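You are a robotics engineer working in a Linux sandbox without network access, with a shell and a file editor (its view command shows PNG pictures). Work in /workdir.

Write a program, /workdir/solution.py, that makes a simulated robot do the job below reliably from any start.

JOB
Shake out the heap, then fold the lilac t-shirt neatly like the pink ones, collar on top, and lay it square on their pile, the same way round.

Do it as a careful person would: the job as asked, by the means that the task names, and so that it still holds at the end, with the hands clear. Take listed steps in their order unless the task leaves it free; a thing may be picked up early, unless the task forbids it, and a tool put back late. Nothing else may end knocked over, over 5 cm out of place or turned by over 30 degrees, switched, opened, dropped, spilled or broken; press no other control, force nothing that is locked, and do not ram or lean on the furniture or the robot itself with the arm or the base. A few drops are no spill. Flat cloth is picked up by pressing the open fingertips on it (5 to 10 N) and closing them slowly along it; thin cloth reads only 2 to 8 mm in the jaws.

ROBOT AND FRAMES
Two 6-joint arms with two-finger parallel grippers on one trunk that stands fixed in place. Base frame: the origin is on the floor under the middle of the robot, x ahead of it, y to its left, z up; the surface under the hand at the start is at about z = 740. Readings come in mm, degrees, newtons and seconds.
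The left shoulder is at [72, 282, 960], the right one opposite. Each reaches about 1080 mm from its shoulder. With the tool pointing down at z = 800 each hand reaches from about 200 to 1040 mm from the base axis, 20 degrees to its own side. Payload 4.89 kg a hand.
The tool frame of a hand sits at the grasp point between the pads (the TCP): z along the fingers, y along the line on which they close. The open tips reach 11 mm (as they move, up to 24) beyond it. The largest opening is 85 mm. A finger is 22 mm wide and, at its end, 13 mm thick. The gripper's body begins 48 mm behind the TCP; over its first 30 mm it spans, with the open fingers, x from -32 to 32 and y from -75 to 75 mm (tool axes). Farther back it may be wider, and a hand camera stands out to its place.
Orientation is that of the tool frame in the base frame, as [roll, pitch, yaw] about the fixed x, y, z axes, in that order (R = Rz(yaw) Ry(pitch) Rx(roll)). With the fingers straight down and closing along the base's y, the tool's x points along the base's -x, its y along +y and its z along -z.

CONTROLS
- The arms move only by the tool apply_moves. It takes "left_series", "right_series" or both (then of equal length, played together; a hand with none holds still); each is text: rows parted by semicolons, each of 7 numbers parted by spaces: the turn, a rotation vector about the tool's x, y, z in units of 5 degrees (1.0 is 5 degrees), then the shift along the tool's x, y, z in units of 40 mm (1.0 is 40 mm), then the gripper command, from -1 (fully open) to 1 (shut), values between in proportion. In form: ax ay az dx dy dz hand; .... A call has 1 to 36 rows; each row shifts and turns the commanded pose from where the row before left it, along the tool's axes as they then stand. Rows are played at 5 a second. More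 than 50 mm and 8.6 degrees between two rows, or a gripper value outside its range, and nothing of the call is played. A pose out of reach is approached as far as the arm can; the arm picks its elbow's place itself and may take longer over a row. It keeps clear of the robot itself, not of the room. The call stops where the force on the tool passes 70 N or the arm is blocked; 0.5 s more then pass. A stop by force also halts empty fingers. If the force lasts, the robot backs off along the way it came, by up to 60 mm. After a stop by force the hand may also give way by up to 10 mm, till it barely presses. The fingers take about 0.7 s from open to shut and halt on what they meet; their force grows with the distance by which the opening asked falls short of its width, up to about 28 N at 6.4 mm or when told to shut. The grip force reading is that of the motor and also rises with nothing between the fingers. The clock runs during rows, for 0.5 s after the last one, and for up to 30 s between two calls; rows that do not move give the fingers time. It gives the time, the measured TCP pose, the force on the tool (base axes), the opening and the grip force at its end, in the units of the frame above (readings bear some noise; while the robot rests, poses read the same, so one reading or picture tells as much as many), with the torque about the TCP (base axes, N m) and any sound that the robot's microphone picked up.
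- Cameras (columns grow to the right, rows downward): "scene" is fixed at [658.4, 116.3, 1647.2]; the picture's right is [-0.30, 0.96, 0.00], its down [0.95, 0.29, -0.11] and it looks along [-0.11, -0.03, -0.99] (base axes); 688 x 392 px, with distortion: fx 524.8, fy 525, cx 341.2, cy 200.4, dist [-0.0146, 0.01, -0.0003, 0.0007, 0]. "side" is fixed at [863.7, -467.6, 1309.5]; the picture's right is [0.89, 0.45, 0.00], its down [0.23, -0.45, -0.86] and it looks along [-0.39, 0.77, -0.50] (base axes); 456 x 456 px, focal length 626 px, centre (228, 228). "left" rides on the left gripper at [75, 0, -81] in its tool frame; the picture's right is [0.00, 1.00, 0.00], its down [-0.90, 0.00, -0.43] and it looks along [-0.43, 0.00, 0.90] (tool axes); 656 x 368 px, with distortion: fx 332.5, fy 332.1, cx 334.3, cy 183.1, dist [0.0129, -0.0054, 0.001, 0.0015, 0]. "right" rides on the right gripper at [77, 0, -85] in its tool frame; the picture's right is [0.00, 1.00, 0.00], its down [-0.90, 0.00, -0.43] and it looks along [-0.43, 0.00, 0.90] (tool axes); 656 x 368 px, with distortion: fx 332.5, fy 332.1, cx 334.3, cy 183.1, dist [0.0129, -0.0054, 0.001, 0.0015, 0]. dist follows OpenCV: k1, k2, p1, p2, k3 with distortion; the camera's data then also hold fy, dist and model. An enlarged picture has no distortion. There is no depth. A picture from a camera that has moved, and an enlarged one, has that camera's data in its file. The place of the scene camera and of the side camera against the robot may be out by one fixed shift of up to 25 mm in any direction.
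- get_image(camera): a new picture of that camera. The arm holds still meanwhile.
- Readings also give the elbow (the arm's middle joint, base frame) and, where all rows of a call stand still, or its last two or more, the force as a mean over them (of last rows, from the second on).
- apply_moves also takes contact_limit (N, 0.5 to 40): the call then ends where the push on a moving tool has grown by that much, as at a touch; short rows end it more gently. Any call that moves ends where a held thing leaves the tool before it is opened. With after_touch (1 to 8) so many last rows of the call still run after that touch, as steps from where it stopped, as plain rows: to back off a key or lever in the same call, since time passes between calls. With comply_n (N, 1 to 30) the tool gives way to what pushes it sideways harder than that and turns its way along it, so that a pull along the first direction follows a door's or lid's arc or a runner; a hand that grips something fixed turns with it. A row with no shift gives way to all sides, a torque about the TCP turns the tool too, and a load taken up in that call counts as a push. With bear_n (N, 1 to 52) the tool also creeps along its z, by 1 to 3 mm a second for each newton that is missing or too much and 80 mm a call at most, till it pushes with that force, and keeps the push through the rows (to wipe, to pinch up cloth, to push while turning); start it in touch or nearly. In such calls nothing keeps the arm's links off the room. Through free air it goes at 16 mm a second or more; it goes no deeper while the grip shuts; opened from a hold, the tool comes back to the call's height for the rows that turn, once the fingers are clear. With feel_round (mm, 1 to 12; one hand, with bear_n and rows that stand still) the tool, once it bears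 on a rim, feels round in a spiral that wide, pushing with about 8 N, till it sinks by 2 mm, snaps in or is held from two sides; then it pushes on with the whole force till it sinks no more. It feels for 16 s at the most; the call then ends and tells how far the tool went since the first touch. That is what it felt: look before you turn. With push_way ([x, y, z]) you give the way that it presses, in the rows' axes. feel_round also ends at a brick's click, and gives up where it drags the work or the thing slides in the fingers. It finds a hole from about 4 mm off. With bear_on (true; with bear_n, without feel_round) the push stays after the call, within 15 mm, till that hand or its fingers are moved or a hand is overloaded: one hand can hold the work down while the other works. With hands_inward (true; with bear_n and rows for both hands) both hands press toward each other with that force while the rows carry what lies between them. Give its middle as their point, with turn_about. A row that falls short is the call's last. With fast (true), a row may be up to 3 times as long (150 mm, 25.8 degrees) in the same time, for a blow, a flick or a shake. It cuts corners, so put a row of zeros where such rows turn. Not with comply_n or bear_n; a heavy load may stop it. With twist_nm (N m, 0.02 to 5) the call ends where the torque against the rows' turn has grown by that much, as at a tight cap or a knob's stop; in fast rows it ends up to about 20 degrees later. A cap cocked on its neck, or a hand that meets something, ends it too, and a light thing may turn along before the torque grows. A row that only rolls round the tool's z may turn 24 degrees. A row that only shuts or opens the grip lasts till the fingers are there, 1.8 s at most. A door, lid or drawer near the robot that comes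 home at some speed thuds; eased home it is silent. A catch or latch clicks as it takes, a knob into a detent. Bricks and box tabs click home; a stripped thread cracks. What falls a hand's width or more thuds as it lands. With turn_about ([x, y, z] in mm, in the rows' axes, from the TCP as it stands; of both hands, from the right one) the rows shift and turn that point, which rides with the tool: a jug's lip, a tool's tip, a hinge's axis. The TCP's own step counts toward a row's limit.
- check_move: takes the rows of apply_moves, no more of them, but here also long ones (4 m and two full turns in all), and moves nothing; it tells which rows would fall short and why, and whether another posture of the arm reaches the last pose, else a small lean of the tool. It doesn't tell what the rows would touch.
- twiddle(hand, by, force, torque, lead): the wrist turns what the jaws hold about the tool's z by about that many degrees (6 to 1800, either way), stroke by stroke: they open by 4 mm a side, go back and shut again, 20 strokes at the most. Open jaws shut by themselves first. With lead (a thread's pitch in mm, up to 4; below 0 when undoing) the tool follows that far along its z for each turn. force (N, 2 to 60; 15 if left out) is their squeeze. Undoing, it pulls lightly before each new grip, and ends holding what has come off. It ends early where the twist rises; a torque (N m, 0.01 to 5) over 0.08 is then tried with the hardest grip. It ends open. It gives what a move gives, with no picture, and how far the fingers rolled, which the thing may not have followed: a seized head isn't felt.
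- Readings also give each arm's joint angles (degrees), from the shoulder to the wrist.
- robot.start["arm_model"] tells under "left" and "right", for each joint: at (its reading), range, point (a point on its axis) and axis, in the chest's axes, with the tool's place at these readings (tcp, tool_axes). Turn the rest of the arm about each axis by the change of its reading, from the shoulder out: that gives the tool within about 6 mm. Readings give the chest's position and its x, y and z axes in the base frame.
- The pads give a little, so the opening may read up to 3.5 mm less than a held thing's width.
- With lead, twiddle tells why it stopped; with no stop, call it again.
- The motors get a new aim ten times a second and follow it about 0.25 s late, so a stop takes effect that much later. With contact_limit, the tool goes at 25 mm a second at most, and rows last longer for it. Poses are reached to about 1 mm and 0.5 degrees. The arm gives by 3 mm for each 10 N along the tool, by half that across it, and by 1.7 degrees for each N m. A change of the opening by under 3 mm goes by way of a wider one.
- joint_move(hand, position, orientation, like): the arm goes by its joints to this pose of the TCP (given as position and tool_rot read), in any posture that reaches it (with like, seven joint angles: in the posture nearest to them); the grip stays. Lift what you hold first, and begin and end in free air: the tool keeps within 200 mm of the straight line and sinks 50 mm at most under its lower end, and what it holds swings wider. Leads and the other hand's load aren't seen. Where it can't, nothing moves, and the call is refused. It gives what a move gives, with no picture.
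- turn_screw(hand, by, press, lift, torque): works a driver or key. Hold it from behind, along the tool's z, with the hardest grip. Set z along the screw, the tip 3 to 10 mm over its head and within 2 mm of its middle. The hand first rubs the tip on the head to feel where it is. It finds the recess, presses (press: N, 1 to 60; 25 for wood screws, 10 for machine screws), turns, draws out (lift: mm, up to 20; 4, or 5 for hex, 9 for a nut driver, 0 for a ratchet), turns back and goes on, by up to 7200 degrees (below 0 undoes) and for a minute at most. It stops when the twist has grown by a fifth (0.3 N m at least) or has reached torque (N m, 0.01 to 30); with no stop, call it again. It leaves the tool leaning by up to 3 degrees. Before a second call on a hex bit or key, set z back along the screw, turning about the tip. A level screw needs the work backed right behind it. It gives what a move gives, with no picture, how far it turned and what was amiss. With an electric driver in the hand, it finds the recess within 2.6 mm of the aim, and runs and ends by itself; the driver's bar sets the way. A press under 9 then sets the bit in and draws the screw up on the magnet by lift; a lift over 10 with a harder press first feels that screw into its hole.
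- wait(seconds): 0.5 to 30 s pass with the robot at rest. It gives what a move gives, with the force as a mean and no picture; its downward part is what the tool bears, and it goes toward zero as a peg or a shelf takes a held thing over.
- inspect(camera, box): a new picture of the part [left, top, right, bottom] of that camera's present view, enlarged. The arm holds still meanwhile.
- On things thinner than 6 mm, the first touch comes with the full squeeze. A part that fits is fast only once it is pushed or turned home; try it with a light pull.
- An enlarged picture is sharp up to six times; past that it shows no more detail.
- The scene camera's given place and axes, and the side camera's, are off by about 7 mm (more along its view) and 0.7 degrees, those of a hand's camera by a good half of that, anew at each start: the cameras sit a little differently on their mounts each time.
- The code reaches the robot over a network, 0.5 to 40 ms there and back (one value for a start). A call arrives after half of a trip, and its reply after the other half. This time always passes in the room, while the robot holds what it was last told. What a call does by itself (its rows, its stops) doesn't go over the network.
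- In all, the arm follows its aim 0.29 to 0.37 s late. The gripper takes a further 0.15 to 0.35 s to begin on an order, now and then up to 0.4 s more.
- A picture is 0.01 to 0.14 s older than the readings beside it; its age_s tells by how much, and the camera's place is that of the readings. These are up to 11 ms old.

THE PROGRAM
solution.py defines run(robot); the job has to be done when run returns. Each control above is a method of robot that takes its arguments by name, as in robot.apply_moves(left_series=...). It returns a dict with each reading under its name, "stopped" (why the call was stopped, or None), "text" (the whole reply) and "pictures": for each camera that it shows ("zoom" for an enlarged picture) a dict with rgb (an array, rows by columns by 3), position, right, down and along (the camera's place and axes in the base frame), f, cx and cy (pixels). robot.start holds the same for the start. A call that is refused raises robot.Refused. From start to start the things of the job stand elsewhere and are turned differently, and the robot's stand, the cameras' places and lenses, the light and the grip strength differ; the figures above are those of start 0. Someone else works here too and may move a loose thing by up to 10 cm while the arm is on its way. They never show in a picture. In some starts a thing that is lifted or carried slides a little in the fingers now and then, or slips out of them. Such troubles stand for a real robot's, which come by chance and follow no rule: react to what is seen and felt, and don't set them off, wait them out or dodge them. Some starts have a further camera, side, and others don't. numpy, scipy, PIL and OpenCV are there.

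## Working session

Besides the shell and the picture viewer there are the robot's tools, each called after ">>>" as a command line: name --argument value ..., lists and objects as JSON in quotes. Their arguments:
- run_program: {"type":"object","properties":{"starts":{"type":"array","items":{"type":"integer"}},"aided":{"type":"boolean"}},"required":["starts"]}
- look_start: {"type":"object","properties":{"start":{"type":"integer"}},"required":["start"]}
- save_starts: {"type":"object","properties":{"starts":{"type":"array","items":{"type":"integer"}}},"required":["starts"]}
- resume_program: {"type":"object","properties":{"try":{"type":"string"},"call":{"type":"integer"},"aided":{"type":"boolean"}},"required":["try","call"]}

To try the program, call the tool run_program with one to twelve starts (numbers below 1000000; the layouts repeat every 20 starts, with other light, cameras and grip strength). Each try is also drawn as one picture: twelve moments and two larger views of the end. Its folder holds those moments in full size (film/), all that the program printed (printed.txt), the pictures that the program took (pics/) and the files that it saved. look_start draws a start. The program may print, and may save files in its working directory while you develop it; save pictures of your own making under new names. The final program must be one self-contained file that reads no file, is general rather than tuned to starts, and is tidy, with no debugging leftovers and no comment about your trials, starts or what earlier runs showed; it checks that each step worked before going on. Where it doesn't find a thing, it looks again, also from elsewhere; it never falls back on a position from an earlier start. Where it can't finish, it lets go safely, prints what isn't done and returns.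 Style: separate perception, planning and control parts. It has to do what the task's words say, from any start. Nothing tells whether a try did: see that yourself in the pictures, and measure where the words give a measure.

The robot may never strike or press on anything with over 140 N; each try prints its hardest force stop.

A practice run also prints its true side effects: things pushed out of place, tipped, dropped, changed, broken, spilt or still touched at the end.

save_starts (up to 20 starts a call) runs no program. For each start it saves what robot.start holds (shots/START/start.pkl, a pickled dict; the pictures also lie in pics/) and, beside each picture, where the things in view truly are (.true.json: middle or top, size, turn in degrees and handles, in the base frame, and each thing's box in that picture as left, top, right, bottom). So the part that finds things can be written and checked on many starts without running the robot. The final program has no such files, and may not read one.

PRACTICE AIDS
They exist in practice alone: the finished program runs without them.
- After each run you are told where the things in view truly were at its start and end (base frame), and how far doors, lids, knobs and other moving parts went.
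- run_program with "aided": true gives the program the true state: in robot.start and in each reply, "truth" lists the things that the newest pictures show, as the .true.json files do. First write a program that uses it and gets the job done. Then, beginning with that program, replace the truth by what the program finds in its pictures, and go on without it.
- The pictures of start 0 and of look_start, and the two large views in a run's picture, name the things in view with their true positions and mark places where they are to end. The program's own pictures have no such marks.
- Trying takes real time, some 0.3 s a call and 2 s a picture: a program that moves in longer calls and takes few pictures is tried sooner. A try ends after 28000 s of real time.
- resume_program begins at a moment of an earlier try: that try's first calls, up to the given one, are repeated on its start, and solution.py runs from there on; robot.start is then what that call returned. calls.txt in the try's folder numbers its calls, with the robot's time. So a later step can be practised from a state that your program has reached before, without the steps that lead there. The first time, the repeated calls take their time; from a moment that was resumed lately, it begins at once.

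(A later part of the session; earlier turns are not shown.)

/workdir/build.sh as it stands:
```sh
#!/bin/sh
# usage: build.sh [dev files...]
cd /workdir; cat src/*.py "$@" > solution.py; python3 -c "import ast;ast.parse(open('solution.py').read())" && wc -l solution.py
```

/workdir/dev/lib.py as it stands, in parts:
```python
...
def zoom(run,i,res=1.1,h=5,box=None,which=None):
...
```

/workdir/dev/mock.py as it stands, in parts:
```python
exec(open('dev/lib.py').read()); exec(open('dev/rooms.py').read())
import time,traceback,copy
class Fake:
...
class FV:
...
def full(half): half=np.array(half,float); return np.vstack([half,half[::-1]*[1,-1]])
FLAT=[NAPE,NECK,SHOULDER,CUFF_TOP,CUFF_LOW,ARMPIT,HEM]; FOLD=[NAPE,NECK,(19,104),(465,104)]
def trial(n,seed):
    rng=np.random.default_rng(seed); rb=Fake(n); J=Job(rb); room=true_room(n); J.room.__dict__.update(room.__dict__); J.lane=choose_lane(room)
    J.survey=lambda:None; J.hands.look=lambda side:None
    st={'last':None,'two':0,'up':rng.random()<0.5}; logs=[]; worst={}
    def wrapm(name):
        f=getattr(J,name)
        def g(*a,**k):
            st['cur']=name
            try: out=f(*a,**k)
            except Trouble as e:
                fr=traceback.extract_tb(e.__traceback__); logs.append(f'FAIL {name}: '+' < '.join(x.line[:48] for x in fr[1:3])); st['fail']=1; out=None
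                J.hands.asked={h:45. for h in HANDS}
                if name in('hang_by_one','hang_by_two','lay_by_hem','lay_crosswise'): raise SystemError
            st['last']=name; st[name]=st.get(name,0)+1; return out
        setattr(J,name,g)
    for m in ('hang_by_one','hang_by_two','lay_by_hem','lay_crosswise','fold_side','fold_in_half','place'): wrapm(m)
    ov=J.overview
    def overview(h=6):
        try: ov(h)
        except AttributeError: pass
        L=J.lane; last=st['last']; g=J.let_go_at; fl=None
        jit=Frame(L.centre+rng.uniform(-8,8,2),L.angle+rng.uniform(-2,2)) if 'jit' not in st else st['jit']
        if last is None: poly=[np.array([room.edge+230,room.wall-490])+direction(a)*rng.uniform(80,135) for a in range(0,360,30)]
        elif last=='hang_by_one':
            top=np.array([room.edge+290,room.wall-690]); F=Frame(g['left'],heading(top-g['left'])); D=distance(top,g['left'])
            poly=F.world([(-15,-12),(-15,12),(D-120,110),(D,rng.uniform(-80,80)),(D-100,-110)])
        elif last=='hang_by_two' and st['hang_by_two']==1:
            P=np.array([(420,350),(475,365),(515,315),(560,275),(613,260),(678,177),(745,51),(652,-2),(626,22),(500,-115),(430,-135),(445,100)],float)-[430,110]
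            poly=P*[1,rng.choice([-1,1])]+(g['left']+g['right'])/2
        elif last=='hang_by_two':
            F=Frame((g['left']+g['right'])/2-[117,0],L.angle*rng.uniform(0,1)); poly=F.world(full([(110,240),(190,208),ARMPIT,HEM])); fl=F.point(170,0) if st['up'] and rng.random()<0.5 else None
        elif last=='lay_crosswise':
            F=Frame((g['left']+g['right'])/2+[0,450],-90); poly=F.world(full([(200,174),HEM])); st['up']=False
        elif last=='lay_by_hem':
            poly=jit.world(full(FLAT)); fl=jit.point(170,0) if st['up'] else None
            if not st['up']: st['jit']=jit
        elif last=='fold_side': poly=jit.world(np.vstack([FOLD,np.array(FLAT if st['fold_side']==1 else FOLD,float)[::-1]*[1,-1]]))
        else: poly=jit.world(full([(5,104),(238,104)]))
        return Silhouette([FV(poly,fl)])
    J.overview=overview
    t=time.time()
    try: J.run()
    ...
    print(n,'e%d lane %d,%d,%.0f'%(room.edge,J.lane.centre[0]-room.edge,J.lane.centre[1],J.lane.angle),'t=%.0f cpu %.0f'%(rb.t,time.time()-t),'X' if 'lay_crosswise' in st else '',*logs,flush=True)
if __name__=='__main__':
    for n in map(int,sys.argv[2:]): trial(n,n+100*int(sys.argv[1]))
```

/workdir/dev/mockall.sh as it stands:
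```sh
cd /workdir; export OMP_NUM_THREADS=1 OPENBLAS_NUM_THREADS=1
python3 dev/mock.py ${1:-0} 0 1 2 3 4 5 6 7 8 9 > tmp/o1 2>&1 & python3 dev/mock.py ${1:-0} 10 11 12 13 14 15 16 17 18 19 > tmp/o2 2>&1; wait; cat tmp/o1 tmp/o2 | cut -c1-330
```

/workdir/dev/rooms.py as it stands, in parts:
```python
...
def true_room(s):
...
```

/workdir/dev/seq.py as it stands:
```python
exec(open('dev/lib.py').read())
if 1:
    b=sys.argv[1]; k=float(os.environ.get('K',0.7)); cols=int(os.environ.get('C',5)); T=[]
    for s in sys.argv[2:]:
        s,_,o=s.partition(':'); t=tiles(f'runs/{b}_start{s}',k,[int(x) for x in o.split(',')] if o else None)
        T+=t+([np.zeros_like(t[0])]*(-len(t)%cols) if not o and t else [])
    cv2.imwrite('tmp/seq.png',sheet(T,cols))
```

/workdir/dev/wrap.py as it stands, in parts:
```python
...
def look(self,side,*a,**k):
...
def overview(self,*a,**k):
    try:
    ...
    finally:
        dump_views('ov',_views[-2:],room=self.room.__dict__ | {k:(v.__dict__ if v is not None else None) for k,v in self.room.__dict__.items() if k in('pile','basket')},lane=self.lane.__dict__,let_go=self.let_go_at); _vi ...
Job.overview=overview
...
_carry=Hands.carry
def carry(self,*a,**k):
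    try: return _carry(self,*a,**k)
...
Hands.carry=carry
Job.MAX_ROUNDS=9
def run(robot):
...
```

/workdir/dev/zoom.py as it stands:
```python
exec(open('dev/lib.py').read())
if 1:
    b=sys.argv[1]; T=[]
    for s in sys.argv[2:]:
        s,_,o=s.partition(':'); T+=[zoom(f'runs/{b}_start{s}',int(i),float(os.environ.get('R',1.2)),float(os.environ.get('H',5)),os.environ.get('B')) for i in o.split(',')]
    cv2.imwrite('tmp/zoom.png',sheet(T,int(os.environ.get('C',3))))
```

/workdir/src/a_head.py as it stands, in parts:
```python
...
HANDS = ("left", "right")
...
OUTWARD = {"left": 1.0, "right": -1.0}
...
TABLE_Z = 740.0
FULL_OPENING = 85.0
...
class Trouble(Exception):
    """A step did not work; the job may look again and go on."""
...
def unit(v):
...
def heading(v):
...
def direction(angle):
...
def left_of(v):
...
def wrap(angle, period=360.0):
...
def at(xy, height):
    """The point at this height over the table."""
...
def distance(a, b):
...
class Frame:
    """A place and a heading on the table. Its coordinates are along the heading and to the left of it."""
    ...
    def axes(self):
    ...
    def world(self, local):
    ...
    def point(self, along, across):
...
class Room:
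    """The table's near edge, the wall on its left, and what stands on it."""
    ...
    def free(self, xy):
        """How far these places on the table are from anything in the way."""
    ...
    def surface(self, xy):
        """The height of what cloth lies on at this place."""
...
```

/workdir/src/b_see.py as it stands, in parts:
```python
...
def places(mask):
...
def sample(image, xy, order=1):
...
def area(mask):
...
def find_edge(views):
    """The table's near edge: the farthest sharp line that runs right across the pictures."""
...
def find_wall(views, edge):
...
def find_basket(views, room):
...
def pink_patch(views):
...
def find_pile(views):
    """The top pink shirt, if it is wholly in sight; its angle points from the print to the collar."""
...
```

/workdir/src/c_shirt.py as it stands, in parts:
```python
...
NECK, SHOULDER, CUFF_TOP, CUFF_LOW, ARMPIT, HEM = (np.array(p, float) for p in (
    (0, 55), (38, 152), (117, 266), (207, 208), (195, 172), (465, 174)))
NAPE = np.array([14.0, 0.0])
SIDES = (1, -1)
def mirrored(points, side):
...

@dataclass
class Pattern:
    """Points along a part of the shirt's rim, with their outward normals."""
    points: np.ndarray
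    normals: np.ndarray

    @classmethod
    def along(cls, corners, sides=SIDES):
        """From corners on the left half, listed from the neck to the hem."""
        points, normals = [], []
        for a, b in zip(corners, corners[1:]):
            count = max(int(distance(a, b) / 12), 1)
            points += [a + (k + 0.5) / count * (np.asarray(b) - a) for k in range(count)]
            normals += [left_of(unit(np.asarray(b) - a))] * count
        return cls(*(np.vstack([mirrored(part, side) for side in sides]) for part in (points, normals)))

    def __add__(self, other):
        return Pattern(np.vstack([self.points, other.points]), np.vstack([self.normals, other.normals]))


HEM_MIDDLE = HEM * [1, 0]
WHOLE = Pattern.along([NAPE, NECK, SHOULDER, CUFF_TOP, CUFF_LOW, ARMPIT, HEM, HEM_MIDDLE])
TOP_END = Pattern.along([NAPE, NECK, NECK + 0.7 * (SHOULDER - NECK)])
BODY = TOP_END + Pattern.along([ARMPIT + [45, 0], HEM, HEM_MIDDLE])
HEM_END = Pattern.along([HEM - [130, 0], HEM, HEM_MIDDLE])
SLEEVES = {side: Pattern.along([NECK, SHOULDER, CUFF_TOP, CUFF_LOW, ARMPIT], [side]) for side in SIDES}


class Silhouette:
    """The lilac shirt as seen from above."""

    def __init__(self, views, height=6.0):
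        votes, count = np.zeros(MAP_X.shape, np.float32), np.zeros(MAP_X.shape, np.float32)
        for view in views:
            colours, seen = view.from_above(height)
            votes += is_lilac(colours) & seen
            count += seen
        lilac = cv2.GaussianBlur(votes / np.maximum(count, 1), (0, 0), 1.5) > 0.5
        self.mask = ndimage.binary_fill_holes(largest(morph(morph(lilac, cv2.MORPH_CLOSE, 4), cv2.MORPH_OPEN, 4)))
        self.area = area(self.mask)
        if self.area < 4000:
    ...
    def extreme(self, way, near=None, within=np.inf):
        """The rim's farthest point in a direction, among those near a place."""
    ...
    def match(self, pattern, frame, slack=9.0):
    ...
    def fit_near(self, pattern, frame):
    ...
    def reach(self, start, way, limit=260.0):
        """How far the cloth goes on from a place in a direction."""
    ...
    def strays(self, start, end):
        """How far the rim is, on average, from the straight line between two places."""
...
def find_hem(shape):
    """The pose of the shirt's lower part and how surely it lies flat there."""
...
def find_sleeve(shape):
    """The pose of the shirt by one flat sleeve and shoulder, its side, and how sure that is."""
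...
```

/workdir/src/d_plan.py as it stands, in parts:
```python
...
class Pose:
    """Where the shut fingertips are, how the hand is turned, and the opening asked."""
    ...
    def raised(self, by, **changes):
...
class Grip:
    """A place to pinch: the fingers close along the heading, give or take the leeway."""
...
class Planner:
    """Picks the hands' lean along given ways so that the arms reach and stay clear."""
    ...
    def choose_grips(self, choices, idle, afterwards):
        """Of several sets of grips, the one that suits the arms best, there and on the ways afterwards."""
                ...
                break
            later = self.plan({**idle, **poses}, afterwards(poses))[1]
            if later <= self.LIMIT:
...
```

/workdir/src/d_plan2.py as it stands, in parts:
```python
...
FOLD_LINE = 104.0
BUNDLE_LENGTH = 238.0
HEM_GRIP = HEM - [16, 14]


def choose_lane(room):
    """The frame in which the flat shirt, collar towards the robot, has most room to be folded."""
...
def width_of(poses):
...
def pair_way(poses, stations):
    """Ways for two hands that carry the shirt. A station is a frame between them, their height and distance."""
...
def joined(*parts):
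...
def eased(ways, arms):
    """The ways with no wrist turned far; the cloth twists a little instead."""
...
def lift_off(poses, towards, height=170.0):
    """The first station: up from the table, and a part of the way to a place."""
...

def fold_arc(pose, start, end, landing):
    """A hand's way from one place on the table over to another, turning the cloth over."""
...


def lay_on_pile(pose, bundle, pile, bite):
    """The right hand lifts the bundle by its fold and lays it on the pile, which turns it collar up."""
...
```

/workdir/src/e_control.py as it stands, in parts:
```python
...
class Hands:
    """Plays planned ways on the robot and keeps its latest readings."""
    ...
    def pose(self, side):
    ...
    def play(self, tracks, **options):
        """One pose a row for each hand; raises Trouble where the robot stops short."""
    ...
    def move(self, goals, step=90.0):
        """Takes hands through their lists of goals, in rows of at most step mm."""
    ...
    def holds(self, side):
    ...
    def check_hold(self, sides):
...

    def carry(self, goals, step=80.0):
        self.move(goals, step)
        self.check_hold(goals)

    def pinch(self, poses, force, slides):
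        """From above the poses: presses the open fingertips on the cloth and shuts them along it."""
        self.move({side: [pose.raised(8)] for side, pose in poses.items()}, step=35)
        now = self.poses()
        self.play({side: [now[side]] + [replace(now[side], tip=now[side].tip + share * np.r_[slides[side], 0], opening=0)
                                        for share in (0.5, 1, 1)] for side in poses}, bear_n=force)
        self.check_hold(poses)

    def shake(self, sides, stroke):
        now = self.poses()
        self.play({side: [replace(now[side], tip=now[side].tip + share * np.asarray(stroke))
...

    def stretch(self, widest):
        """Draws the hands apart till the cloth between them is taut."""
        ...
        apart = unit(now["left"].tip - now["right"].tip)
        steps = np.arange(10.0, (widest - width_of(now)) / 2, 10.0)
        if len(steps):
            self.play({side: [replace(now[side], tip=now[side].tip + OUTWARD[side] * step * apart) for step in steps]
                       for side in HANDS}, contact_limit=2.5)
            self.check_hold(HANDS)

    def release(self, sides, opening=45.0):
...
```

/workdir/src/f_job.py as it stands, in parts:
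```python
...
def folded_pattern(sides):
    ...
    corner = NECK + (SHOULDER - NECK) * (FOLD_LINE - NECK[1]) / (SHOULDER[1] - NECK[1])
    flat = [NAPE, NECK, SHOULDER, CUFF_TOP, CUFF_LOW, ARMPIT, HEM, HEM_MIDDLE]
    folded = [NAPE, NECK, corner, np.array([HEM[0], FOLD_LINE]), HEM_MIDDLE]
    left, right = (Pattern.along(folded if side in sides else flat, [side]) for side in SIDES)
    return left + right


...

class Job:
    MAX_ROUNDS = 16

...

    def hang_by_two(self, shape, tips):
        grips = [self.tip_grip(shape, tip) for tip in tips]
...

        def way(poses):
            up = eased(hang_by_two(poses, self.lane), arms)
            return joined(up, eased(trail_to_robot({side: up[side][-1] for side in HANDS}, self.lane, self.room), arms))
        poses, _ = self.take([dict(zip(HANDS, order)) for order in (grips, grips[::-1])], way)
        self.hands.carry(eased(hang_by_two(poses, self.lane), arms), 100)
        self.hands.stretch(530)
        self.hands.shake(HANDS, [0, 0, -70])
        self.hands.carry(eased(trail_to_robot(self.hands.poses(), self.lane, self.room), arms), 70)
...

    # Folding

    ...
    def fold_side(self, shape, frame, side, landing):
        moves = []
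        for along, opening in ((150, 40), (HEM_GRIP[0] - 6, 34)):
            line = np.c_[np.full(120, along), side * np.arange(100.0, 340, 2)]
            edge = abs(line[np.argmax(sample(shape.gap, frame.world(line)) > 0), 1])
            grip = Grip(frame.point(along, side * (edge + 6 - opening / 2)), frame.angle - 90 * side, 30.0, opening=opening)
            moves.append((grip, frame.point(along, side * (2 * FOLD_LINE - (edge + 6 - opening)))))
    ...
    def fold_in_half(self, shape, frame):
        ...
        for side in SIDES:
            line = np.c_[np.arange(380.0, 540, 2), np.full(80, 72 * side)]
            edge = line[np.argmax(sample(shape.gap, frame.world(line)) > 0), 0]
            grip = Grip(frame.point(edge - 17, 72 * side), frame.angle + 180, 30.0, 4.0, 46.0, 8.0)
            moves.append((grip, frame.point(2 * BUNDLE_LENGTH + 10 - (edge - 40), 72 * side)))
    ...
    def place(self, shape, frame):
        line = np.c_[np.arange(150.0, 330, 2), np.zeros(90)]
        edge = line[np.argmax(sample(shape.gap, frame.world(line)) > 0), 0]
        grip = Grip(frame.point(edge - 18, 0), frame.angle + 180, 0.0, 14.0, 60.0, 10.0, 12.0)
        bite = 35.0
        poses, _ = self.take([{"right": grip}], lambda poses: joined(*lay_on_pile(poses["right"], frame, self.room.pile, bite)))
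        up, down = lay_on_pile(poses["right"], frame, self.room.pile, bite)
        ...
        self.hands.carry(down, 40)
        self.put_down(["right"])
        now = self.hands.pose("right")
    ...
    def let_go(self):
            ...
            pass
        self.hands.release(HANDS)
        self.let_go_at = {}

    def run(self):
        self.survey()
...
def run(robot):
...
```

```bash
cd /workdir; python3 - <<'E'
p='src/d_plan2.py'; s=open(p).read()
a=s.index("def hang_by_two"); b=s.index("def fold_arc")
s=s[:a]+'''def hang_by_two(poses, lane, drop):
    """Both hands lift the shirt, spread between them, till it hangs clear."""
    station = Frame(lane.point(270, 0), lane.angle / 2)
    return pair_way(poses, [lift_off(poses, station.centre), (station, drop + 90, width_of(poses))])


def trail_lengthwise(poses, lane, room, drop):
    """Both hands lay the hanging shirt down towards the robot, so that its lowest part lies flat."""
    width = width_of(poses)
    start, end = lane.point(390, -20), lane.point(room.edge + 55 - lane.centre[0], -20)
    return pair_way(poses, [(Frame(start, lane.angle), drop + 35, width), (Frame(end, lane.angle / 2), 14, width)])


def trail_crosswise(poses, room, drop):
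    """The same to the left, so that the hem points at the robot and either hand can take either corner."""
    width = width_of(poses)
    hem = Frame(np.array([room.edge + 215, room.pile.centre[1] + 260]), CROSSWISE)
    end = Frame(np.array([room.edge + 190, min(hem.centre[1] + 290, room.wall - 400)]), CROSSWISE + 20)
    return pair_way(poses, [(Frame(hem.point(35, 0), hem.angle), drop + 35, width),
                            (Frame(end.centre, hem.angle), drop - 270, min(width, 400)), (end, 40, min(width, 290))])


def hang_by_hem(poses, lane):
    return pair_way(poses, [lift_off(poses, lane.point(150, 0)), (Frame(lane.point(130, 0), lane.angle), 545, width_of(poses))])


def trail_by_hem(poses, lane):
    """Both hands lay the hanging shirt in the lane, collar first."""
    stations = ((-25, 490), (40, 400), (HEM_GRIP[0] - 40, 36), (HEM_GRIP[0], 8))
    return pair_way(poses, [(Frame(lane.point(along, 0), lane.angle), height, width_of(poses)) for along, height in stations])


def ends_of(ways):
    return {side: way[-1] for side, way in ways.items()}


'''+s[b:]
s=s.replace("HEM_GRIP = HEM - [16, 14]\n","HEM_GRIP = HEM - [16, 14]\nCROSSWISE = -75.0\n")
open(p,'w').write(s)

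p='src/e_control.py'; s=open(p).read()
a=s.index("    def carry("); b=s.index("    def shake")
s=s[:a]+'''    def carry(self, goals, step=80.0):
        self.move(goals, step)
        self.check_hold(goals)

    def pinch(self, poses, force, slides):
        """From above the poses: presses the open fingertips on the cloth and shuts them along it."""
        self.move({side: [pose.raised(3)] for side, pose in poses.items()}, step=30)
        now = self.poses()
        self.play({side: [replace(now[side], tip=now[side].tip + share * np.r_[slides[side], 0],
                                  opening=(1 - share) * now[side].opening)
                          for share in (0, 0, 0, 0, 0, 0.33, 0.67, 1, 1, 1)] for side in poses}, bear_n=force)
        self.check_hold(poses)

'''+s[b:]
s=s.replace('''    def stretch(self, widest):''','''    def stretch(self, widest, pull):''').replace("contact_limit=2.5","contact_limit=pull")
s=s.replace("steps = np.arange(10.0, (widest - width_of(now)) / 2, 10.0)","steps = np.arange(6.0, (widest - width_of(now)) / 2, 6.0)")
open(p,'w').write(s)

p='src/f_job.py'; s=open(p).read()
a=s.index("class Job:"); b=s.index("    # Folding")
s=s[:a]+'''@dataclass
class Lay:
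    """What is known of how the shirt was last laid down."""
    kind: str = "heap"
    ends: dict = field(default_factory=dict)
    face_up: bool = False
    by_corner: bool = False


class Job:
    MAX_ROUNDS = 16

    def __init__(self, robot):
        self.room = Room()
        self.planner = Planner(robot.start, self.room)
        self.hands = Hands(robot, self.planner)
        self.lane = None
        self.lay = Lay()
        self.misses = 0

    # Looking

    def look_from(self, **poses):
        now = self.hands.poses()
        self.hands.move({side: [replace(now[side], tip=at(now[side].tip, max(now[side].tip[2] - TABLE_Z, 150)), freedom="any"),
                                replace(pose, opening=FULL_OPENING)] for side, pose in poses.items()}, step=120)
        return [self.hands.look(side) for side in poses]

    def survey(self):
        room = self.room
        views = self.look_from(left=Pose(at((490, 280), 440), 0.0, np.array([-20.0, 0])),
                               right=Pose(at((540, -20), 390), 0.0, np.array([-30.0, 0])))
        room.edge = find_edge(views)
        room.wall = find_wall(views, room.edge)
        views += self.look_from(left=Pose(at((room.edge + 150, room.wall - 270), 460), 0.0),
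                                right=Pose(at((room.edge + 130, room.wall - 900), 420), 0.0))
        room.basket = find_basket(views, room)
        room.pile = find_pile(views[3:]) or self.look_at_pile(places(pink_patch(views[3:])[0]).mean(0))
        self.lane = choose_lane(room)

    def look_at_pile(self, guess):
        for _ in range(3):
            views = self.look_from(right=Pose(at(guess - [100, 0], 420), 0.0))
            pile = find_pile(views)
            if pile:
                return pile
            guess = places(pink_patch(views)[0]).mean(0)

    def overview(self, height=6.0):
        middle = self.lane.point(200, 0)[1]
        x = max(self.room.edge + 80, 420)
        views = self.look_from(**{side: Pose(at((x, middle + 130 * OUTWARD[side]), 490), 0.0,
                                             np.array([-3.0, 0])) for side in HANDS})
        return Silhouette(views, height)

    # Taking hold

    def rest_pose(self, side):
        y = self.room.wall - 260 if side == "left" else -420
        return Pose(at((self.room.edge + 20, y), 440), 20 * OUTWARD[side], opening=FULL_OPENING)

    def take(self, choices, afterwards):
        """Pinches the cloth at the best of the choices; returns the hands' poses and that choice."""
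        idle = {side: self.rest_pose(side) for side in HANDS}
        poses, grips = self.planner.choose_grips(choices, idle, afterwards)
        self.hands.move({side: [poses[side].raised(150, freedom="any"), poses[side].raised(60)] if side in poses
                         else [idle[side]] * 2 for side in HANDS}, step=110)
        slides = {side: self.slide(pose, grips[side]) for side, pose in poses.items()}
        self.misses += 1
        self.hands.pinch(poses, max(grip.force for grip in grips.values()) + min(self.misses - 1, 2), slides)
        self.misses = 0
        return {side: self.hands.pose(side) for side in poses}, grips

    @staticmethod
    def slide(pose, grip):
        """The hand follows half of the closing inwards, so that the inner finger does not drag the cloth."""
        line = direction(pose.yaw + 90)
        return line * (line @ direction(grip.closing)) * 0.4 * grip.opening

    def tip_grip(self, shape, tip):
        inward = shape.inward(tip)
        xy = tip + (15 + 8 * self.misses) * inward
        return Grip(xy, heading(inward), 90.0, self.room.surface(xy))

    def put_down(self, sides, kind, **known):
        self.lay = Lay(kind, {side: self.hands.pose(side).tip[:2] for side in sides}, **known)
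        self.hands.release(sides)

    # Spreading the shirt

    def hang_by_one(self, shape, tip, by_corner):
        """Shakes the shirt out by one place, so that a corner drops lowest, and trails it over the table."""
        def ways(poses):
            return [eased(part, self.planner.arms) for part in hang_by_one(poses["left"], self.room)]
        poses, _ = self.take([{"left": self.tip_grip(shape, tip)}], lambda poses, _: joined(*ways(poses)))
        up, down = ways(poses)
        self.hands.carry(up, 100)
        self.hands.shake(["left"], [0, 0, -90])
        self.hands.carry(down, 70)
        self.put_down(["left"], "one", by_corner=by_corner)

    def hang_by_two(self, shape, tips, face_up=None, drop=355.0, maybe_hem=False):
        """Shakes the shirt out by two places. Where its face is known, they are its left and right top."""
        grips = [self.tip_grip(shape, tip) for tip in tips]

        def lands_face_up(chosen):
            return face_up is not None and face_up == (chosen["left"] is grips[0])

        def up(poses):
            return eased(hang_by_two(poses, self.lane, drop), self.planner.arms)

        def down(poses, chosen):
            return eased(trail_crosswise(poses, self.room, drop) if lands_face_up(chosen)
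                         else trail_lengthwise(poses, self.lane, self.room, drop), self.planner.arms)
        poses, chosen = self.take([dict(zip(HANDS, order)) for order in (grips, grips[::-1])],
                                  lambda poses, chosen: joined(up(poses), down(ends_of(up(poses)), chosen)))
        self.hands.carry(up(poses), 100)
        self.hands.stretch(540, 2.5)
        if maybe_hem and 265 < width_of(self.hands.poses()) < 345:
            self.hands.carry(hang_by_hem(self.hands.poses(), self.lane, False), 100)
            return self.lay_in_lane()
        self.hands.shake(HANDS, [0, 0, -70])
        self.hands.carry(down(self.hands.poses(), chosen), 70)
        self.put_down(HANDS, "two", face_up=lands_face_up(chosen))

    def hang_by_hem(self, shape, frame, face_up):
        """Takes the hem's corners, each with the hand that brings the face down, and lays the shirt in the lane."""
        grips = []
        for side in SIDES:
            corner = shape.extreme(mirrored([1, 1], side) @ frame.axes(), frame.world(mirrored(HEM, side)), 45)
            xy = corner + mirrored(HEM_GRIP - HEM - 4 * self.misses, side) @ frame.axes()
            grips.append(Grip(xy, frame.angle - 90 * side, 45.0, self.room.surface(xy)))

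        def way(poses, _):
            up = hang_by_hem(poses, self.lane)
            return joined(up, trail_by_hem(ends_of(up), self.lane))
        poses, _ = self.take([dict(zip(HANDS, grips[::-1] if face_up else grips))], way)
        self.hands.carry(hang_by_hem(poses, self.lane), 100)
        self.hands.stretch(335, 2.0)
        self.lay_in_lane()

    def lay_in_lane(self):
        self.hands.shake(HANDS, [0, 0, -50])
        self.hands.carry(trail_by_hem(self.hands.poses(), self.lane), 60)
        self.put_down(HANDS, "hem")

    def spread(self):
        """Works on the shirt till it lies flat on its face in the lane; returns its outline and frame."""
        for _ in range(self.MAX_ROUNDS):
            try:
                shape = self.overview()
                if self.lay.kind == "hem" and area(shape.flower) < 1500:
                    frame = shape.fit_near(BODY, self.lane)
                    if shape.match(BODY, frame, 14) > 0.7 and shape.match(TOP_END, frame, 14) > 0.6:
                        return shape, frame
                self.lift_again(shape)
            except Trouble as trouble:
                print(f"Trying again: {trouble}.")
                self.let_go()
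        raise Trouble("the shirt could not be spread flat")

    def lift_again(self, shape):
        for lift, *details in self.lifts(shape):
            try:
                return lift(shape, *details)
            except Unreachable:
                if any(self.hands.holds(side) for side in HANDS):
                    raise
        raise Trouble("the arms cannot get at the shirt")

    def lifts(self, shape):
        """The ways to lift the shirt next, by the landmarks in sight, the most promising first."""
        lay = self.lay
        if self.misses < 3:
            frame, sureness = find_hem(shape)
            if lay.kind == "hem" and sureness < 0.76:
                frame = shape.fit_near(HEM_END, self.lane)
                sureness = shape.match(HEM_END, frame, 20)
            if sureness > 0.72:
                face_up = lay.face_up or shows_print(shape, frame)
                if lay.kind != "hem":
                    yield self.hang_by_hem, frame, face_up
                tops = [shape.extreme(mirrored([-1, 0.6], side) @ frame.axes()) for side in SIDES]
                yield self.hang_by_two, tops, face_up, 410.0 if lay.kind == "hem" else 355.0
            frame, side, sureness = find_sleeve(shape)
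            if sureness > 0.7:
                cuffs = find_cuffs(shape, frame, side)
                if len(cuffs) == 2:
                    yield self.hang_by_two, cuffs[::side], area(shape.flower) > 300
                yield self.hang_by_one, cuffs[0], True
            if lay.kind == "two":
                yield self.hang_by_two, find_free_edge(shape, lay.ends), None, 355.0, True
            if lay.kind == "one":
                top = lay.ends["left"]
                tail = shape.rim[np.linalg.norm(shape.rim - top, axis=1).argmax()]
                if lay.by_corner and distance(top, tail) > 380:
                    yield self.hang_by_two, [shape.extreme(top - shape.middle, top, 50), tail]
                yield self.hang_by_one, tail, True
        for tip in self.outliers(shape):
            yield self.hang_by_one, tip, lay.kind in ("two", "hem")

    def outliers(self, shape):
        """The shirt's corners, those first that stick out most and have room round them."""
        tips, fullness = shape.tips()
        scores = np.linalg.norm(tips - shape.middle, axis=1) - 300 * fullness + 2 * np.minimum(self.room.free(tips), 50)
        for place in self.lay.ends.values():
            scores -= 150 * (np.linalg.norm(tips - place, axis=1) < 80)
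        return list(tips[np.argsort(-scores)])

'''+s[b:]
s=s.replace("        def way(poses):\n            ways = {}\n            for side, pose in poses.items():\n                grip, end = min(moves, key=lambda move: distance(move[0].xy, pose.tip[:2]))\n                ways[side] = fold_arc(pose, grip.xy, end, landing)\n            return ways\n",
"        def way(poses, chosen):\n            return {side: fold_arc(poses[side], grip.xy, end, landing)\n                    for side in HANDS for grip, end in moves if grip is chosen[side]}\n")
s=s.replace("""        poses, _ = self.take([dict(zip(HANDS, order)) for order in (grips, grips[::-1])], way)
        ways = way(poses)
        self.hands.carry(ways, 40)
        self.put_down(HANDS)""","""        ways = way(*self.take([dict(zip(HANDS, order)) for order in (grips, grips[::-1])], way))
        self.hands.carry(ways, 40)
        self.put_down(HANDS, "fold")""")
s=s.replace("""        for along, opening in ((150, 40), (HEM_GRIP[0] - 6, 34)):
            line = np.c_[np.full(120, along), side * np.arange(100.0, 340, 2)]
            edge = abs(line[np.argmax(sample(shape.gap, frame.world(line)) > 0), 1])
""","""        hem = 400 + shape.reach(frame.point(400, 135 * side), direction(frame.angle))
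        for along, opening in ((125, 40), (hem - 24, 34)):
            edge = 100 + shape.reach(frame.point(along, 100 * side), direction(frame.angle + 90 * side))
""")
s=s.replace("""            line = np.c_[np.arange(380.0, 540, 2), np.full(80, 72 * side)]
            edge = line[np.argmax(sample(shape.gap, frame.world(line)) > 0), 0]
""","""            edge = 380 + shape.reach(frame.point(380, 72 * side), direction(frame.angle))
""")
s=s.replace("""        line = np.c_[np.arange(150.0, 330, 2), np.zeros(90)]
        edge = line[np.argmax(sample(shape.gap, frame.world(line)) > 0), 0]
""","""        edge = 150 + shape.reach(frame.point(150, 0), direction(frame.angle))
""")
s=s.replace("lambda poses: joined(*lay_on_pile(","lambda poses, _: joined(*lay_on_pile(").replace('self.put_down(["right"])','self.put_down(["right"], "pile")')
s=s.replace("""        self.hands.release(HANDS)
        self.let_go_at = {}
""","""        self.hands.release(HANDS)
        if self.misses == 0:
            self.lay = Lay()
""")
s=s.replace("""    flat = [NAPE, NECK, SHOULDER, CUFF_TOP, CUFF_LOW, ARMPIT, HEM, HEM_MIDDLE]
    folded = [NAPE, NECK, corner, np.array([HEM[0], FOLD_LINE]), HEM_MIDDLE]
    left, right = (Pattern.along(folded if side in sides else flat, [side]) for side in SIDES)
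""","""    flat = [[NAPE, NECK, SHOULDER], [ARMPIT + [45, 0], HEM, HEM_MIDDLE]]
    folded = [[NAPE, NECK, corner], [corner, np.array([HEM[0], FOLD_LINE]), HEM_MIDDLE]]
    parts = [Pattern.along(part, [side]) for side in SIDES for part in (folded if side in sides else flat)]
    left, right = parts[0] + parts[1], parts[2] + parts[3]
""")
open(p,'w').write(s)

p='src/d_plan2.py'; s=open(p).read()
s=s.replace('''def hang_by_hem(poses, lane):
    return pair_way(poses, [lift_off(poses, lane.point(150, 0)), (Frame(lane.point(130, 0), lane.angle), 545, width_of(poses))])
''','''def hang_by_hem(poses, lane, from_table=True):
    station = (Frame(lane.point(130, 0), lane.angle), 545, width_of(poses))
    return pair_way(poses, [lift_off(poses, lane.point(150, 0))] * from_table + [station])
''')
open(p,'w').write(s)
p='src/d_plan.py'; s=open(p).read()
s=s.replace("afterwards(poses))[1]","afterwards(poses, grips))[1]")
open(p,'w').write(s)
p='src/c_shirt.py'; s=open(p).read()
s+='''

def find_cuffs(shape, frame, side):
    """The tip of the flat sleeve on this side and, if cloth reaches that far, of the other one."""
    cuff = shape.extreme(mirrored([-0.2, 1], side) @ frame.axes(), frame.world(mirrored(CUFF_TOP, side)), 25)
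    local = frame.local(shape.rim)
    beyond = -side * local[:, 1] - 3 * np.maximum(local[:, 0] - 220, 0)
    return [cuff, shape.rim[beyond.argmax()]] if beyond.max() > 110 else [cuff]


def find_free_edge(shape, ends):
    """Of a shirt that hung between two hands: the corner that hung lowest, and the held end most like its hem mate."""
    across = unit(ends["left"] - ends["right"])
    apex = shape.extreme(-left_of(across))
    mates = [shape.extreme(OUTWARD[side] * across, ends[side], 50) for side in HANDS]
    return [apex, min(mates, key=lambda mate: abs(distance(apex, mate) - 330) / 8 + shape.strays(apex, mate))]


def shows_print(shape, frame):
    return area(shape.flower) > 3500 and 110 < frame.local(places(shape.flower).mean(0))[0] < 230
'''
open(p,'w').write(s)

p='dev/mock.py'; s=open(p).read()
a=s.index("def trial"); b=s.index("if __name__")
s=s[:a]+'''def trial(n,seed):
    rng=np.random.default_rng(seed); rb=Fake(n); J=Job(rb); room=true_room(n); J.room.__dict__.update(room.__dict__); J.lane=choose_lane(room)
    J.survey=lambda:None; J.hands.look=lambda side:None
    st={'last':None,'up':rng.random()<0.5,'redo':rng.random()<0.4}; logs=[]
    def wrapm(name):
        f=getattr(J,name)
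        def g(*a,**k):
            try: out=f(*a,**k)
            except Trouble as e:
                fr=traceback.extract_tb(e.__traceback__); logs.append(f'FAIL {name}@{fr[1].lineno}'+('(held)' if any(J.hands.holds(h) for h in HANDS) else '')); out=None
                if name.startswith('hang'): raise
                J.hands.asked={h:45. for h in HANDS}
            else: logs.append(name.replace('hang_by_','').replace('fold_','')+('X' if J.lay.face_up else ''))
            st['last']=name; st[name]=st.get(name,0)+1; return out
        setattr(J,name,g)
    for m in ('hang_by_one','hang_by_two','hang_by_hem','fold_side','fold_in_half','place'): wrapm(m)
    ov=J.overview
    def overview(h=6):
        try: ov(h)
        except AttributeError: pass
        for sd in HANDS:
            p=J.hands.pose(sd)
            if distance(p.lean,[-3,0])>5 and 'lean' not in st: st['lean']=1; logs.append('ovlean%s'%np.round(p.lean))
        L=J.lane; last=st['last']; g=J.lay.ends; fl=None
        jit=Frame(L.centre+rng.uniform(-8,8,2),L.angle+rng.uniform(-2,2)) if 'jit' not in st else st['jit']
        if last is None or not g: poly=[np.array([room.edge+230,room.wall-490])+direction(a)*rng.uniform(80,135) for a in range(0,360,30)]
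        elif last=='hang_by_one':
            top=np.array([room.edge+290,room.wall-690]); F=Frame(g['left'],heading(top-g['left'])); D=distance(top,g['left'])-30
            poly=F.world([(-15,-12),(-15,12),(D-120,110),(D,rng.uniform(-80,80)),(D-100,-110)])
        elif last=='hang_by_two' and st['hang_by_two']==1:
            P=np.array([(420,350),(475,365),(515,315),(560,275),(613,260),(678,177),(745,51),(652,-2),(626,22),(500,-115),(430,-135),(445,100)],float)-[430,110]
            poly=P*[1,rng.choice([-1,1])]+(g['left']+g['right'])/2; fl=(g['left']+g['right'])/2+[110,0] if st['up'] else None
        elif last=='hang_by_two' and J.lay.face_up:
            H=Frame(np.array([room.edge+215,room.pile.centre[1]+260]),CROSSWISE); F=Frame(H.point(-465,0),H.angle); poly=F.world(full([(170,150),(200,200),(230,174),HEM]))
        elif last=='hang_by_two':
            F=Frame(L.point(350-465,-20),L.angle); poly=F.world(full([(130,240),(190,208),ARMPIT,HEM])); fl=F.point(170,0) if rng.random()<0.3 else None
        elif last=='hang_by_hem':
            T=[NAPE,NECK,SHOULDER,(80,210),(190,210),ARMPIT,HEM]
            if st['redo']: st['redo']=False; poly=jit.world(full([(60,0),(60,55),(120,150),(200,200),(230,174),HEM])); fl=jit.point(190,0) if rng.random()<0.5 else None
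            else: poly=jit.world(full(T)); st['jit']=jit
        elif last=='fold_side': poly=jit.world(np.vstack([FOLD,np.array([NAPE,NECK,SHOULDER,(80,210),(190,210),ARMPIT,HEM] if st['fold_side']==1 else FOLD,float)[::-1]*[1,-1]]))
        else: poly=jit.world(full([(5,104),(238,104)]))
        return Silhouette([FV(poly,fl)])
    J.overview=overview
    t=time.time()
    try: J.run()
    except SystemError: pass
    except Trouble as e: logs.append('TROUBLE '+str(e))
    print(n,'e%d lane %d,%d,%.0f'%(room.edge,J.lane.centre[0]-room.edge,J.lane.centre[1],J.lane.angle),'t=%.0f cpu %.0f'%(rb.t,time.time()-t),*logs,flush=True)
'''+s[b:]
s=s.replace("; exec(open('dev/rooms.py').read())","")
open(p,'w').write(s)
E
sed -i "s/for _m in ('survey'.*/for _m in ('survey','hang_by_one','hang_by_two','hang_by_hem','lay_in_lane','fold_side','fold_in_half','place','let_go'):/; s/let_go=self.let_go_at/lay=self.lay.__dict__/; s/MAX_ROUNDS=9/MAX_ROUNDS=11/" dev/wrap.py
sh dev/mockall.sh 0
```

```text
0 e501 lane -20,125,-15 t=215 cpu 10 ovlean[-8.  6.] one one two twoX hem twoX hem side side in_half place
1 e399 lane 40,202,-15 t=164 cpu 9 one one two twoX hem ovlean[-2. 10.] side side in_half place
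2 e397 lane -10,89,-8 t=213 cpu 13 ovlean[-2. 10.] one one two two hem two hem side side in_half place
3 e350 lane 40,180,-18 t=212 cpu 13 ovlean[-5.  9.] one one two two hem twoX hem side side in_half place
4 e450 lane 0,168,-18 t=164 cpu 10 ovlean[-8.  6.] one one two twoX hem side side in_half place
5 e400 lane 20,67,-8 t=166 cpu 10 one ovlean[-8.  6.] one two two hem side side in_half place
6 e450 lane 0,90,-5 t=218 cpu 15 one ovlean[ 2. 10.] one two twoX hem two hem side side in_half place
7 e451 lane 0,151,-5 t=164 cpu 10 one one two two hem side ovlean[5. 9.] side in_half place
8 e500 lane -20,94,-2 t=161 cpu 10 one one two two hem side ovlean[-2. 10.] side in_half place
9 e350 lane 20,190,-12 t=213 cpu 11 ovlean[-2. 10.] one one two two hem twoX hem side side in_half place
10 e497 lane -20,88,-5 t=227 cpu 11 one one two FAIL hang_by_two@134 one two hem two hem side ovlean[-2. 10.] side in_half place
11 e293 lane 30,207,-12 t=202 cpu 15 one ovlean[-9.  3.] one two FAIL hang_by_two@134 one FAIL hang_by_two@134 one two hem side side in_half place
12 e400 lane -20,84,-10 t=163 cpu 9 ovlean[-8.  6.] one one two two hem side side in_half place
13 e396 lane 30,112,-10 t=167 cpu 9 one ovlean[-8.  6.] one two two hem side side in_half place
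14 e352 lane 40,162,-5 t=214 cpu 13 ovlean[-8.  6.] one one two twoX hem twoX hem side side in_half place
15 e500 lane -20,96,-8 t=165 cpu 10 one one two twoX ovlean[5. 9.] hem side side in_half place
16 e447 lane -10,168,-15 t=185 cpu 12 ovlean[-2. 10.] one one FAIL hang_by_two@134 one two two hem side side in_half place
17 e399 lane 10,137,-18 t=192 cpu 12 one ovlean[-5.  9.] twoX two hem two hem side side in_half place
18 e400 lane 40,155,-10 t=145 cpu 8 ovlean[-8.  6.] one twoX two hem side side in_half place
19 e450 lane 0,185,-12 t=164 cpu 8 one one two two hem side ovlean[5. 9.] side in_half place
```

```bash
cd /workdir; sed -i 's/replace(pose, opening=FULL_OPENING)\] for side, pose in poses.items()}, step=120)/replace(pose, opening=FULL_OPENING, freedom="none")] for side, pose in poses.items()}, step=120)/; s/middle + 130 \* OUTWARD/middle + 135 * OUTWARD/' src/f_job.py
cat > tmp/t5.py <<'E'
__name__='m'
exec(open('dev/mock.py').read())
for n in range(20):
    rb=Fake(n); J=Job(rb); room=true_room(n); J.hands.look=lambda side:None; out=[]
    def T(name,f):
        try: f()
        except Unreachable: out.append('FAIL '+name)
        except AttributeError: pass
    T('s1',lambda:J.look_from(left=Pose(at((490, 280), 440), 0.0, np.array([-20.0, 0])),right=Pose(at((540, -20), 390), 0.0, np.array([-30.0, 0]))))
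    J.room.edge,J.room.wall=room.edge,room.wall
    T('s2',lambda:J.look_from(left=Pose(at((room.edge + 150, room.wall - 270), 460), 0.0),right=Pose(at((room.edge + 130, room.wall - 900), 420), 0.0)))
    J.room.__dict__.update(room.__dict__); J.lane=choose_lane(room)
    T('pile',lambda:J.look_from(right=Pose(at(room.pile.centre - [100, 0], 420), 0.0)))
    T('ov',J.overview); print(n,*out,end='; ')
E
python3 tmp/t5.py
```

```text
0; 1; 2; 3; 4; 5; 6; 7; 8; 9; 10; 11; 12; 13; 14; 15; 16; 17; 18; 19; 
```

```bash
cd /workdir; sh dev/mockall.sh 1 | grep -c place; ./build.sh dev/debug.py dev/wrap.py
```

```text
20
1429 solution.py
```

>>> run_program --starts '[0,1,2,3,4,5,6,7,9,11,14,17]'

```text
start 0: the program ran to its end; ended at 2 s after 4 calls; force stops 0; side effects: none; picture: runs/010_start0/film.png
truly, at the start (base frame, mm): lilac t-shirt middle [716.0, 115.0, 772.0]; folded pink t-shirt middle [703.0, -290.0, 771.0], turned -96.0 degrees; folded pink t-shirt middle [712.0, -292.0, 750.0], turned -98.0 degrees
truly, at the end (base frame, mm): lilac t-shirt middle [716.0, 115.0, 772.0]
ended t=2 TypeError unsupported operand type(s) for -: 'NoneType' and 'int'

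start 1: the program ran to its end; ended at 268 s after 210 calls; force stops 0; side effects: none; picture: runs/010_start1/film.png
truly, at the start (base frame, mm): lilac t-shirt middle [646.0, 193.0, 772.0]; folded pink t-shirt middle [653.0, -238.0, 771.0], turned -102.0 degrees; folded pink t-shirt middle [662.0, -241.0, 750.0], turned -104.0 degrees
truly, at the end (base frame, mm): lilac t-shirt middle [604.0, 97.0, 757.0]; white laundry basket middle [865.0, 519.0, 790.0], turned 172.0 degrees
ended t=268 Trouble the shirt could not be spread flat

start 2: the program ran to its end; ended at 258 s after 206 calls; force stops 0; side effects: tee is still touched; picture: runs/010_start2/film.png
truly, at the start (base frame, mm): lilac t-shirt middle [642.0, 86.0, 772.0]; white laundry basket middle [780.0, 418.0, 790.0], turned 178.0 degrees; folded pink t-shirt middle [665.0, -301.0, 771.0], turned -112.0 degrees; folded pink t-shirt middle [675.0, -297.0, 750.0], turned -115.0 degrees
truly, at the end (base frame, mm): lilac t-shirt middle [527.0, -27.0, 746.0]; folded pink t-shirt middle [665.0, -301.0, 771.0], turned -112.0 degrees; folded pink t-shirt middle [675.0, -297.0, 750.0], turned -115.0 degrees; white laundry basket middle [780.0, 418.0, 790.0], turned 178.0 degrees
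ended t=258 Trouble the shirt could not be spread flat

start 3: the program ran to its end; ended at 192 s after 163 calls; force stops 0; side effects: none; picture: runs/010_start3/film.png
truly, at the start (base frame, mm): lilac t-shirt middle [581.0, 131.0, 772.0]; folded pink t-shirt middle [557.0, -250.0, 771.0], turned -84.0 degrees; folded pink t-shirt middle [569.0, -241.0, 750.0], turned -86.0 degrees; white laundry basket middle [840.0, 473.0, 790.0], turned -170.0 degrees
truly, at the end (base frame, mm): lilac t-shirt middle [568.0, -248.0, 803.0]
done t=192

start 4: the program ran to its end; ended at 211 s after 171 calls; force stops 0; side effects: tee is still touched; picture: runs/010_start4/film.png
truly, at the start (base frame, mm): lilac t-shirt middle [671.0, 151.0, 770.0]; folded pink t-shirt middle [684.0, -287.0, 771.0], turned -58.0 degrees; folded pink t-shirt middle [689.0, -278.0, 750.0], turned -60.0 degrees; white laundry basket middle [848.0, 452.0, 790.0], turned 155.0 degrees
truly, at the end (base frame, mm): lilac t-shirt middle [648.0, 112.0, 749.0]; white laundry basket middle [848.0, 452.0, 790.0], turned 155.0 degrees; folded pink t-shirt middle [689.0, -278.0, 750.0], turned -60.0 degrees; folded pink t-shirt middle [684.0, -287.0, 771.0], turned -58.0 degrees
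ended t=211 Trouble the left hand has no hold of the shirt

start 5: the program ran to its end; ended at 267 s after 205 calls; force stops 0; side effects: tee is still touched; picture: runs/010_start5/film.png
truly, at the start (base frame, mm): lilac t-shirt middle [611.0, 109.0, 772.0]; white laundry basket middle [784.0, 412.0, 790.0], turned 170.0 degrees; folded pink t-shirt middle [623.0, -353.0, 771.0], turned -84.0 degrees; folded pink t-shirt middle [635.0, -344.0, 750.0], turned -87.0 degrees
truly, at the end (base frame, mm): lilac t-shirt middle [538.0, -14.0, 750.0]; folded pink t-shirt middle [623.0, -353.0, 771.0], turned -84.0 degrees; folded pink t-shirt middle [635.0, -344.0, 750.0], turned -87.0 degrees; white laundry basket middle [784.0, 412.0, 790.0], turned 170.0 degrees
ended t=267 Trouble the shirt could not be spread flat

start 6: the program ran to its end; ended at 2 s after 4 calls; force stops 0; side effects: none; picture: runs/010_start6/film.png
truly, at the start (base frame, mm): lilac t-shirt middle [674.0, 95.0, 770.0]; folded pink t-shirt middle [688.0, -320.0, 771.0], turned -85.0 degrees; folded pink t-shirt middle [701.0, -311.0, 750.0], turned -88.0 degrees; white laundry basket middle [850.0, 428.0, 790.0], turned -169.0 degrees
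truly, at the end (base frame, mm): lilac t-shirt middle [674.0, 95.0, 770.0]
ended t=2 TypeError unsupported operand type(s) for -: 'NoneType' and 'int'

start 7: the program ran to its end; ended at 275 s after 233 calls; force stops 0; side effects: none; picture: runs/010_start7/film.png
truly, at the start (base frame, mm): lilac t-shirt middle [672.0, 198.0, 770.0]; folded pink t-shirt middle [682.0, -244.0, 771.0], turned -72.0 degrees; folded pink t-shirt middle [692.0, -230.0, 750.0], turned -75.0 degrees; white laundry basket middle [887.0, 501.0, 790.0], turned -169.0 degrees
truly, at the end (base frame, mm): lilac t-shirt middle [711.0, -230.0, 801.0]
done t=275

start 9: the program ran to its end; ended at 227 s after 187 calls; force stops 1, the hardest at 70 N; side effects: tee pile is still touched; tee is still touched; picture: runs/010_start9/film.png
truly, at the start (base frame, mm): lilac t-shirt middle [577.0, 193.0, 770.0]; folded pink t-shirt middle [605.0, -225.0, 771.0], turned -77.0 degrees; folded pink t-shirt middle [616.0, -213.0, 750.0], turned -80.0 degrees; white laundry basket middle [788.0, 486.0, 790.0], turned 171.0 degrees
truly, at the end (base frame, mm): lilac t-shirt middle [555.0, 82.0, 749.0]; folded pink t-shirt middle [610.0, -230.0, 750.0], turned -82.0 degrees; folded pink t-shirt middle [581.0, -269.0, 771.0], turned -83.0 degrees
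Trying again: a move stopped: stopped in row 10 (right hand): the held thing left the tool; the commanded pose is now the measured one.
Trying again: the right hand has no hold of the shirt.
ended t=227 Trouble a move stopped: stopped in row 2 (left hand): the force on the tool passed its limit at 70 N (the readings are from after the stop); the commanded pose is now the measured one

start 11: the program ran to its end; ended at 262 s after 219 calls; force stops 0; side effects: none; picture: runs/010_start11/film.png
truly, at the start (base frame, mm): lilac t-shirt middle [522.0, 204.0, 770.0]; folded pink t-shirt middle [496.0, -193.0, 771.0], turned -65.0 degrees; folded pink t-shirt middle [503.0, -185.0, 750.0], turned -68.0 degrees; white laundry basket middle [738.0, 486.0, 790.0], turned -166.0 degrees
truly, at the end (base frame, mm): lilac t-shirt middle [508.0, -185.0, 804.0]
done t=262

start 14: the program ran to its end; ended at 234 s after 199 calls; force stops 0; side effects: none; picture: runs/010_start14/film.png
truly, at the start (base frame, mm): lilac t-shirt middle [575.0, 206.0, 770.0]; white laundry basket middle [728.0, 526.0, 790.0], turned 171.0 degrees; folded pink t-shirt middle [628.0, -253.0, 771.0], turned -88.0 degrees; folded pink t-shirt middle [637.0, -248.0, 750.0], turned -90.0 degrees
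truly, at the end (base frame, mm): lilac t-shirt middle [635.0, -252.0, 802.0]
done t=234

start 17: the program ran to its end; ended at 227 s after 181 calls; force stops 0; side effects: tee pile is still touched; tee is still touched; picture: runs/010_start17/film.png
truly, at the start (base frame, mm): lilac t-shirt middle [609.0, 102.0, 772.0]; folded pink t-shirt middle [620.0, -298.0, 771.0], turned -88.0 degrees; folded pink t-shirt middle [629.0, -293.0, 750.0], turned -91.0 degrees
truly, at the end (base frame, mm): lilac t-shirt middle [599.0, 1.0, 748.0]; folded pink t-shirt middle [625.0, -302.0, 750.0], turned -93.0 degrees; folded pink t-shirt middle [602.0, -322.0, 770.0], turned -97.0 degrees
ended t=227 Unreachable there is no clear way for the arms
```

```bash
cd /workdir
for s in 3 7 11 14 4 9 17; do echo -n "$s: "; grep -E ">>|!!|dump" runs/010_start$s/log.txt | sed 's/\[ *[0-9]*\] //; s/dump //; s/_ov//; s/>> //; s/hang_by_//' | cut -c1-22| tr '\n' ' '; echo; done
```

```text
3: survey 01 one 02 one 03 two 04 two 05 hem lay_in_lane 06 fold_side 07 fold_side 08 fold_in_half 09 place 10 
7: survey 01 one 02 one 03 two 04 two !! two Unreachable the one 05 two 06 two !! two Unreachable the one 07 two 08 two 09 hem lay_in_lane 10 fold_side 11 fold_side 12 fold_in_half 13 place 14 
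11: survey 01 one 02 one 03 two 04 two lay_in_lane 05 two !! two Unreachable the two !! two Unreachable the one 06 two 07 two 08 hem lay_in_lane 09 fold_side 10 fold_side 11 fold_in_half 12 place 13 
14: survey 01 one 02 one 03 two 04 two 05 hem lay_in_lane 06 two 07 hem lay_in_lane 08 fold_side 09 fold_side 10 fold_in_half 11 place 12 
4: survey 01 one 02 one 03 two 04 two 05 hem lay_in_lane 06 two 07 hem lay_in_lane 08 fold_side 09 fold_side 10 fold_in_half !! fold_in_half Troubl 
9: survey 01 one 02 one 03 two !! two Trouble a move  let_go 04 two 05 two !! two Trouble the rig let_go 06 one 07 one 08 two 09 hem lay_in_lane 10 fold_side 11 fold_side !! fold_side Trouble a 
17: survey 01 one 02 one 03 two 04 two lay_in_lane 05 two 06 hem lay_in_lane 07 two 08 hem lay_in_lane 09 fold_side 10 fold_side !! fold_side Unreachab 
```

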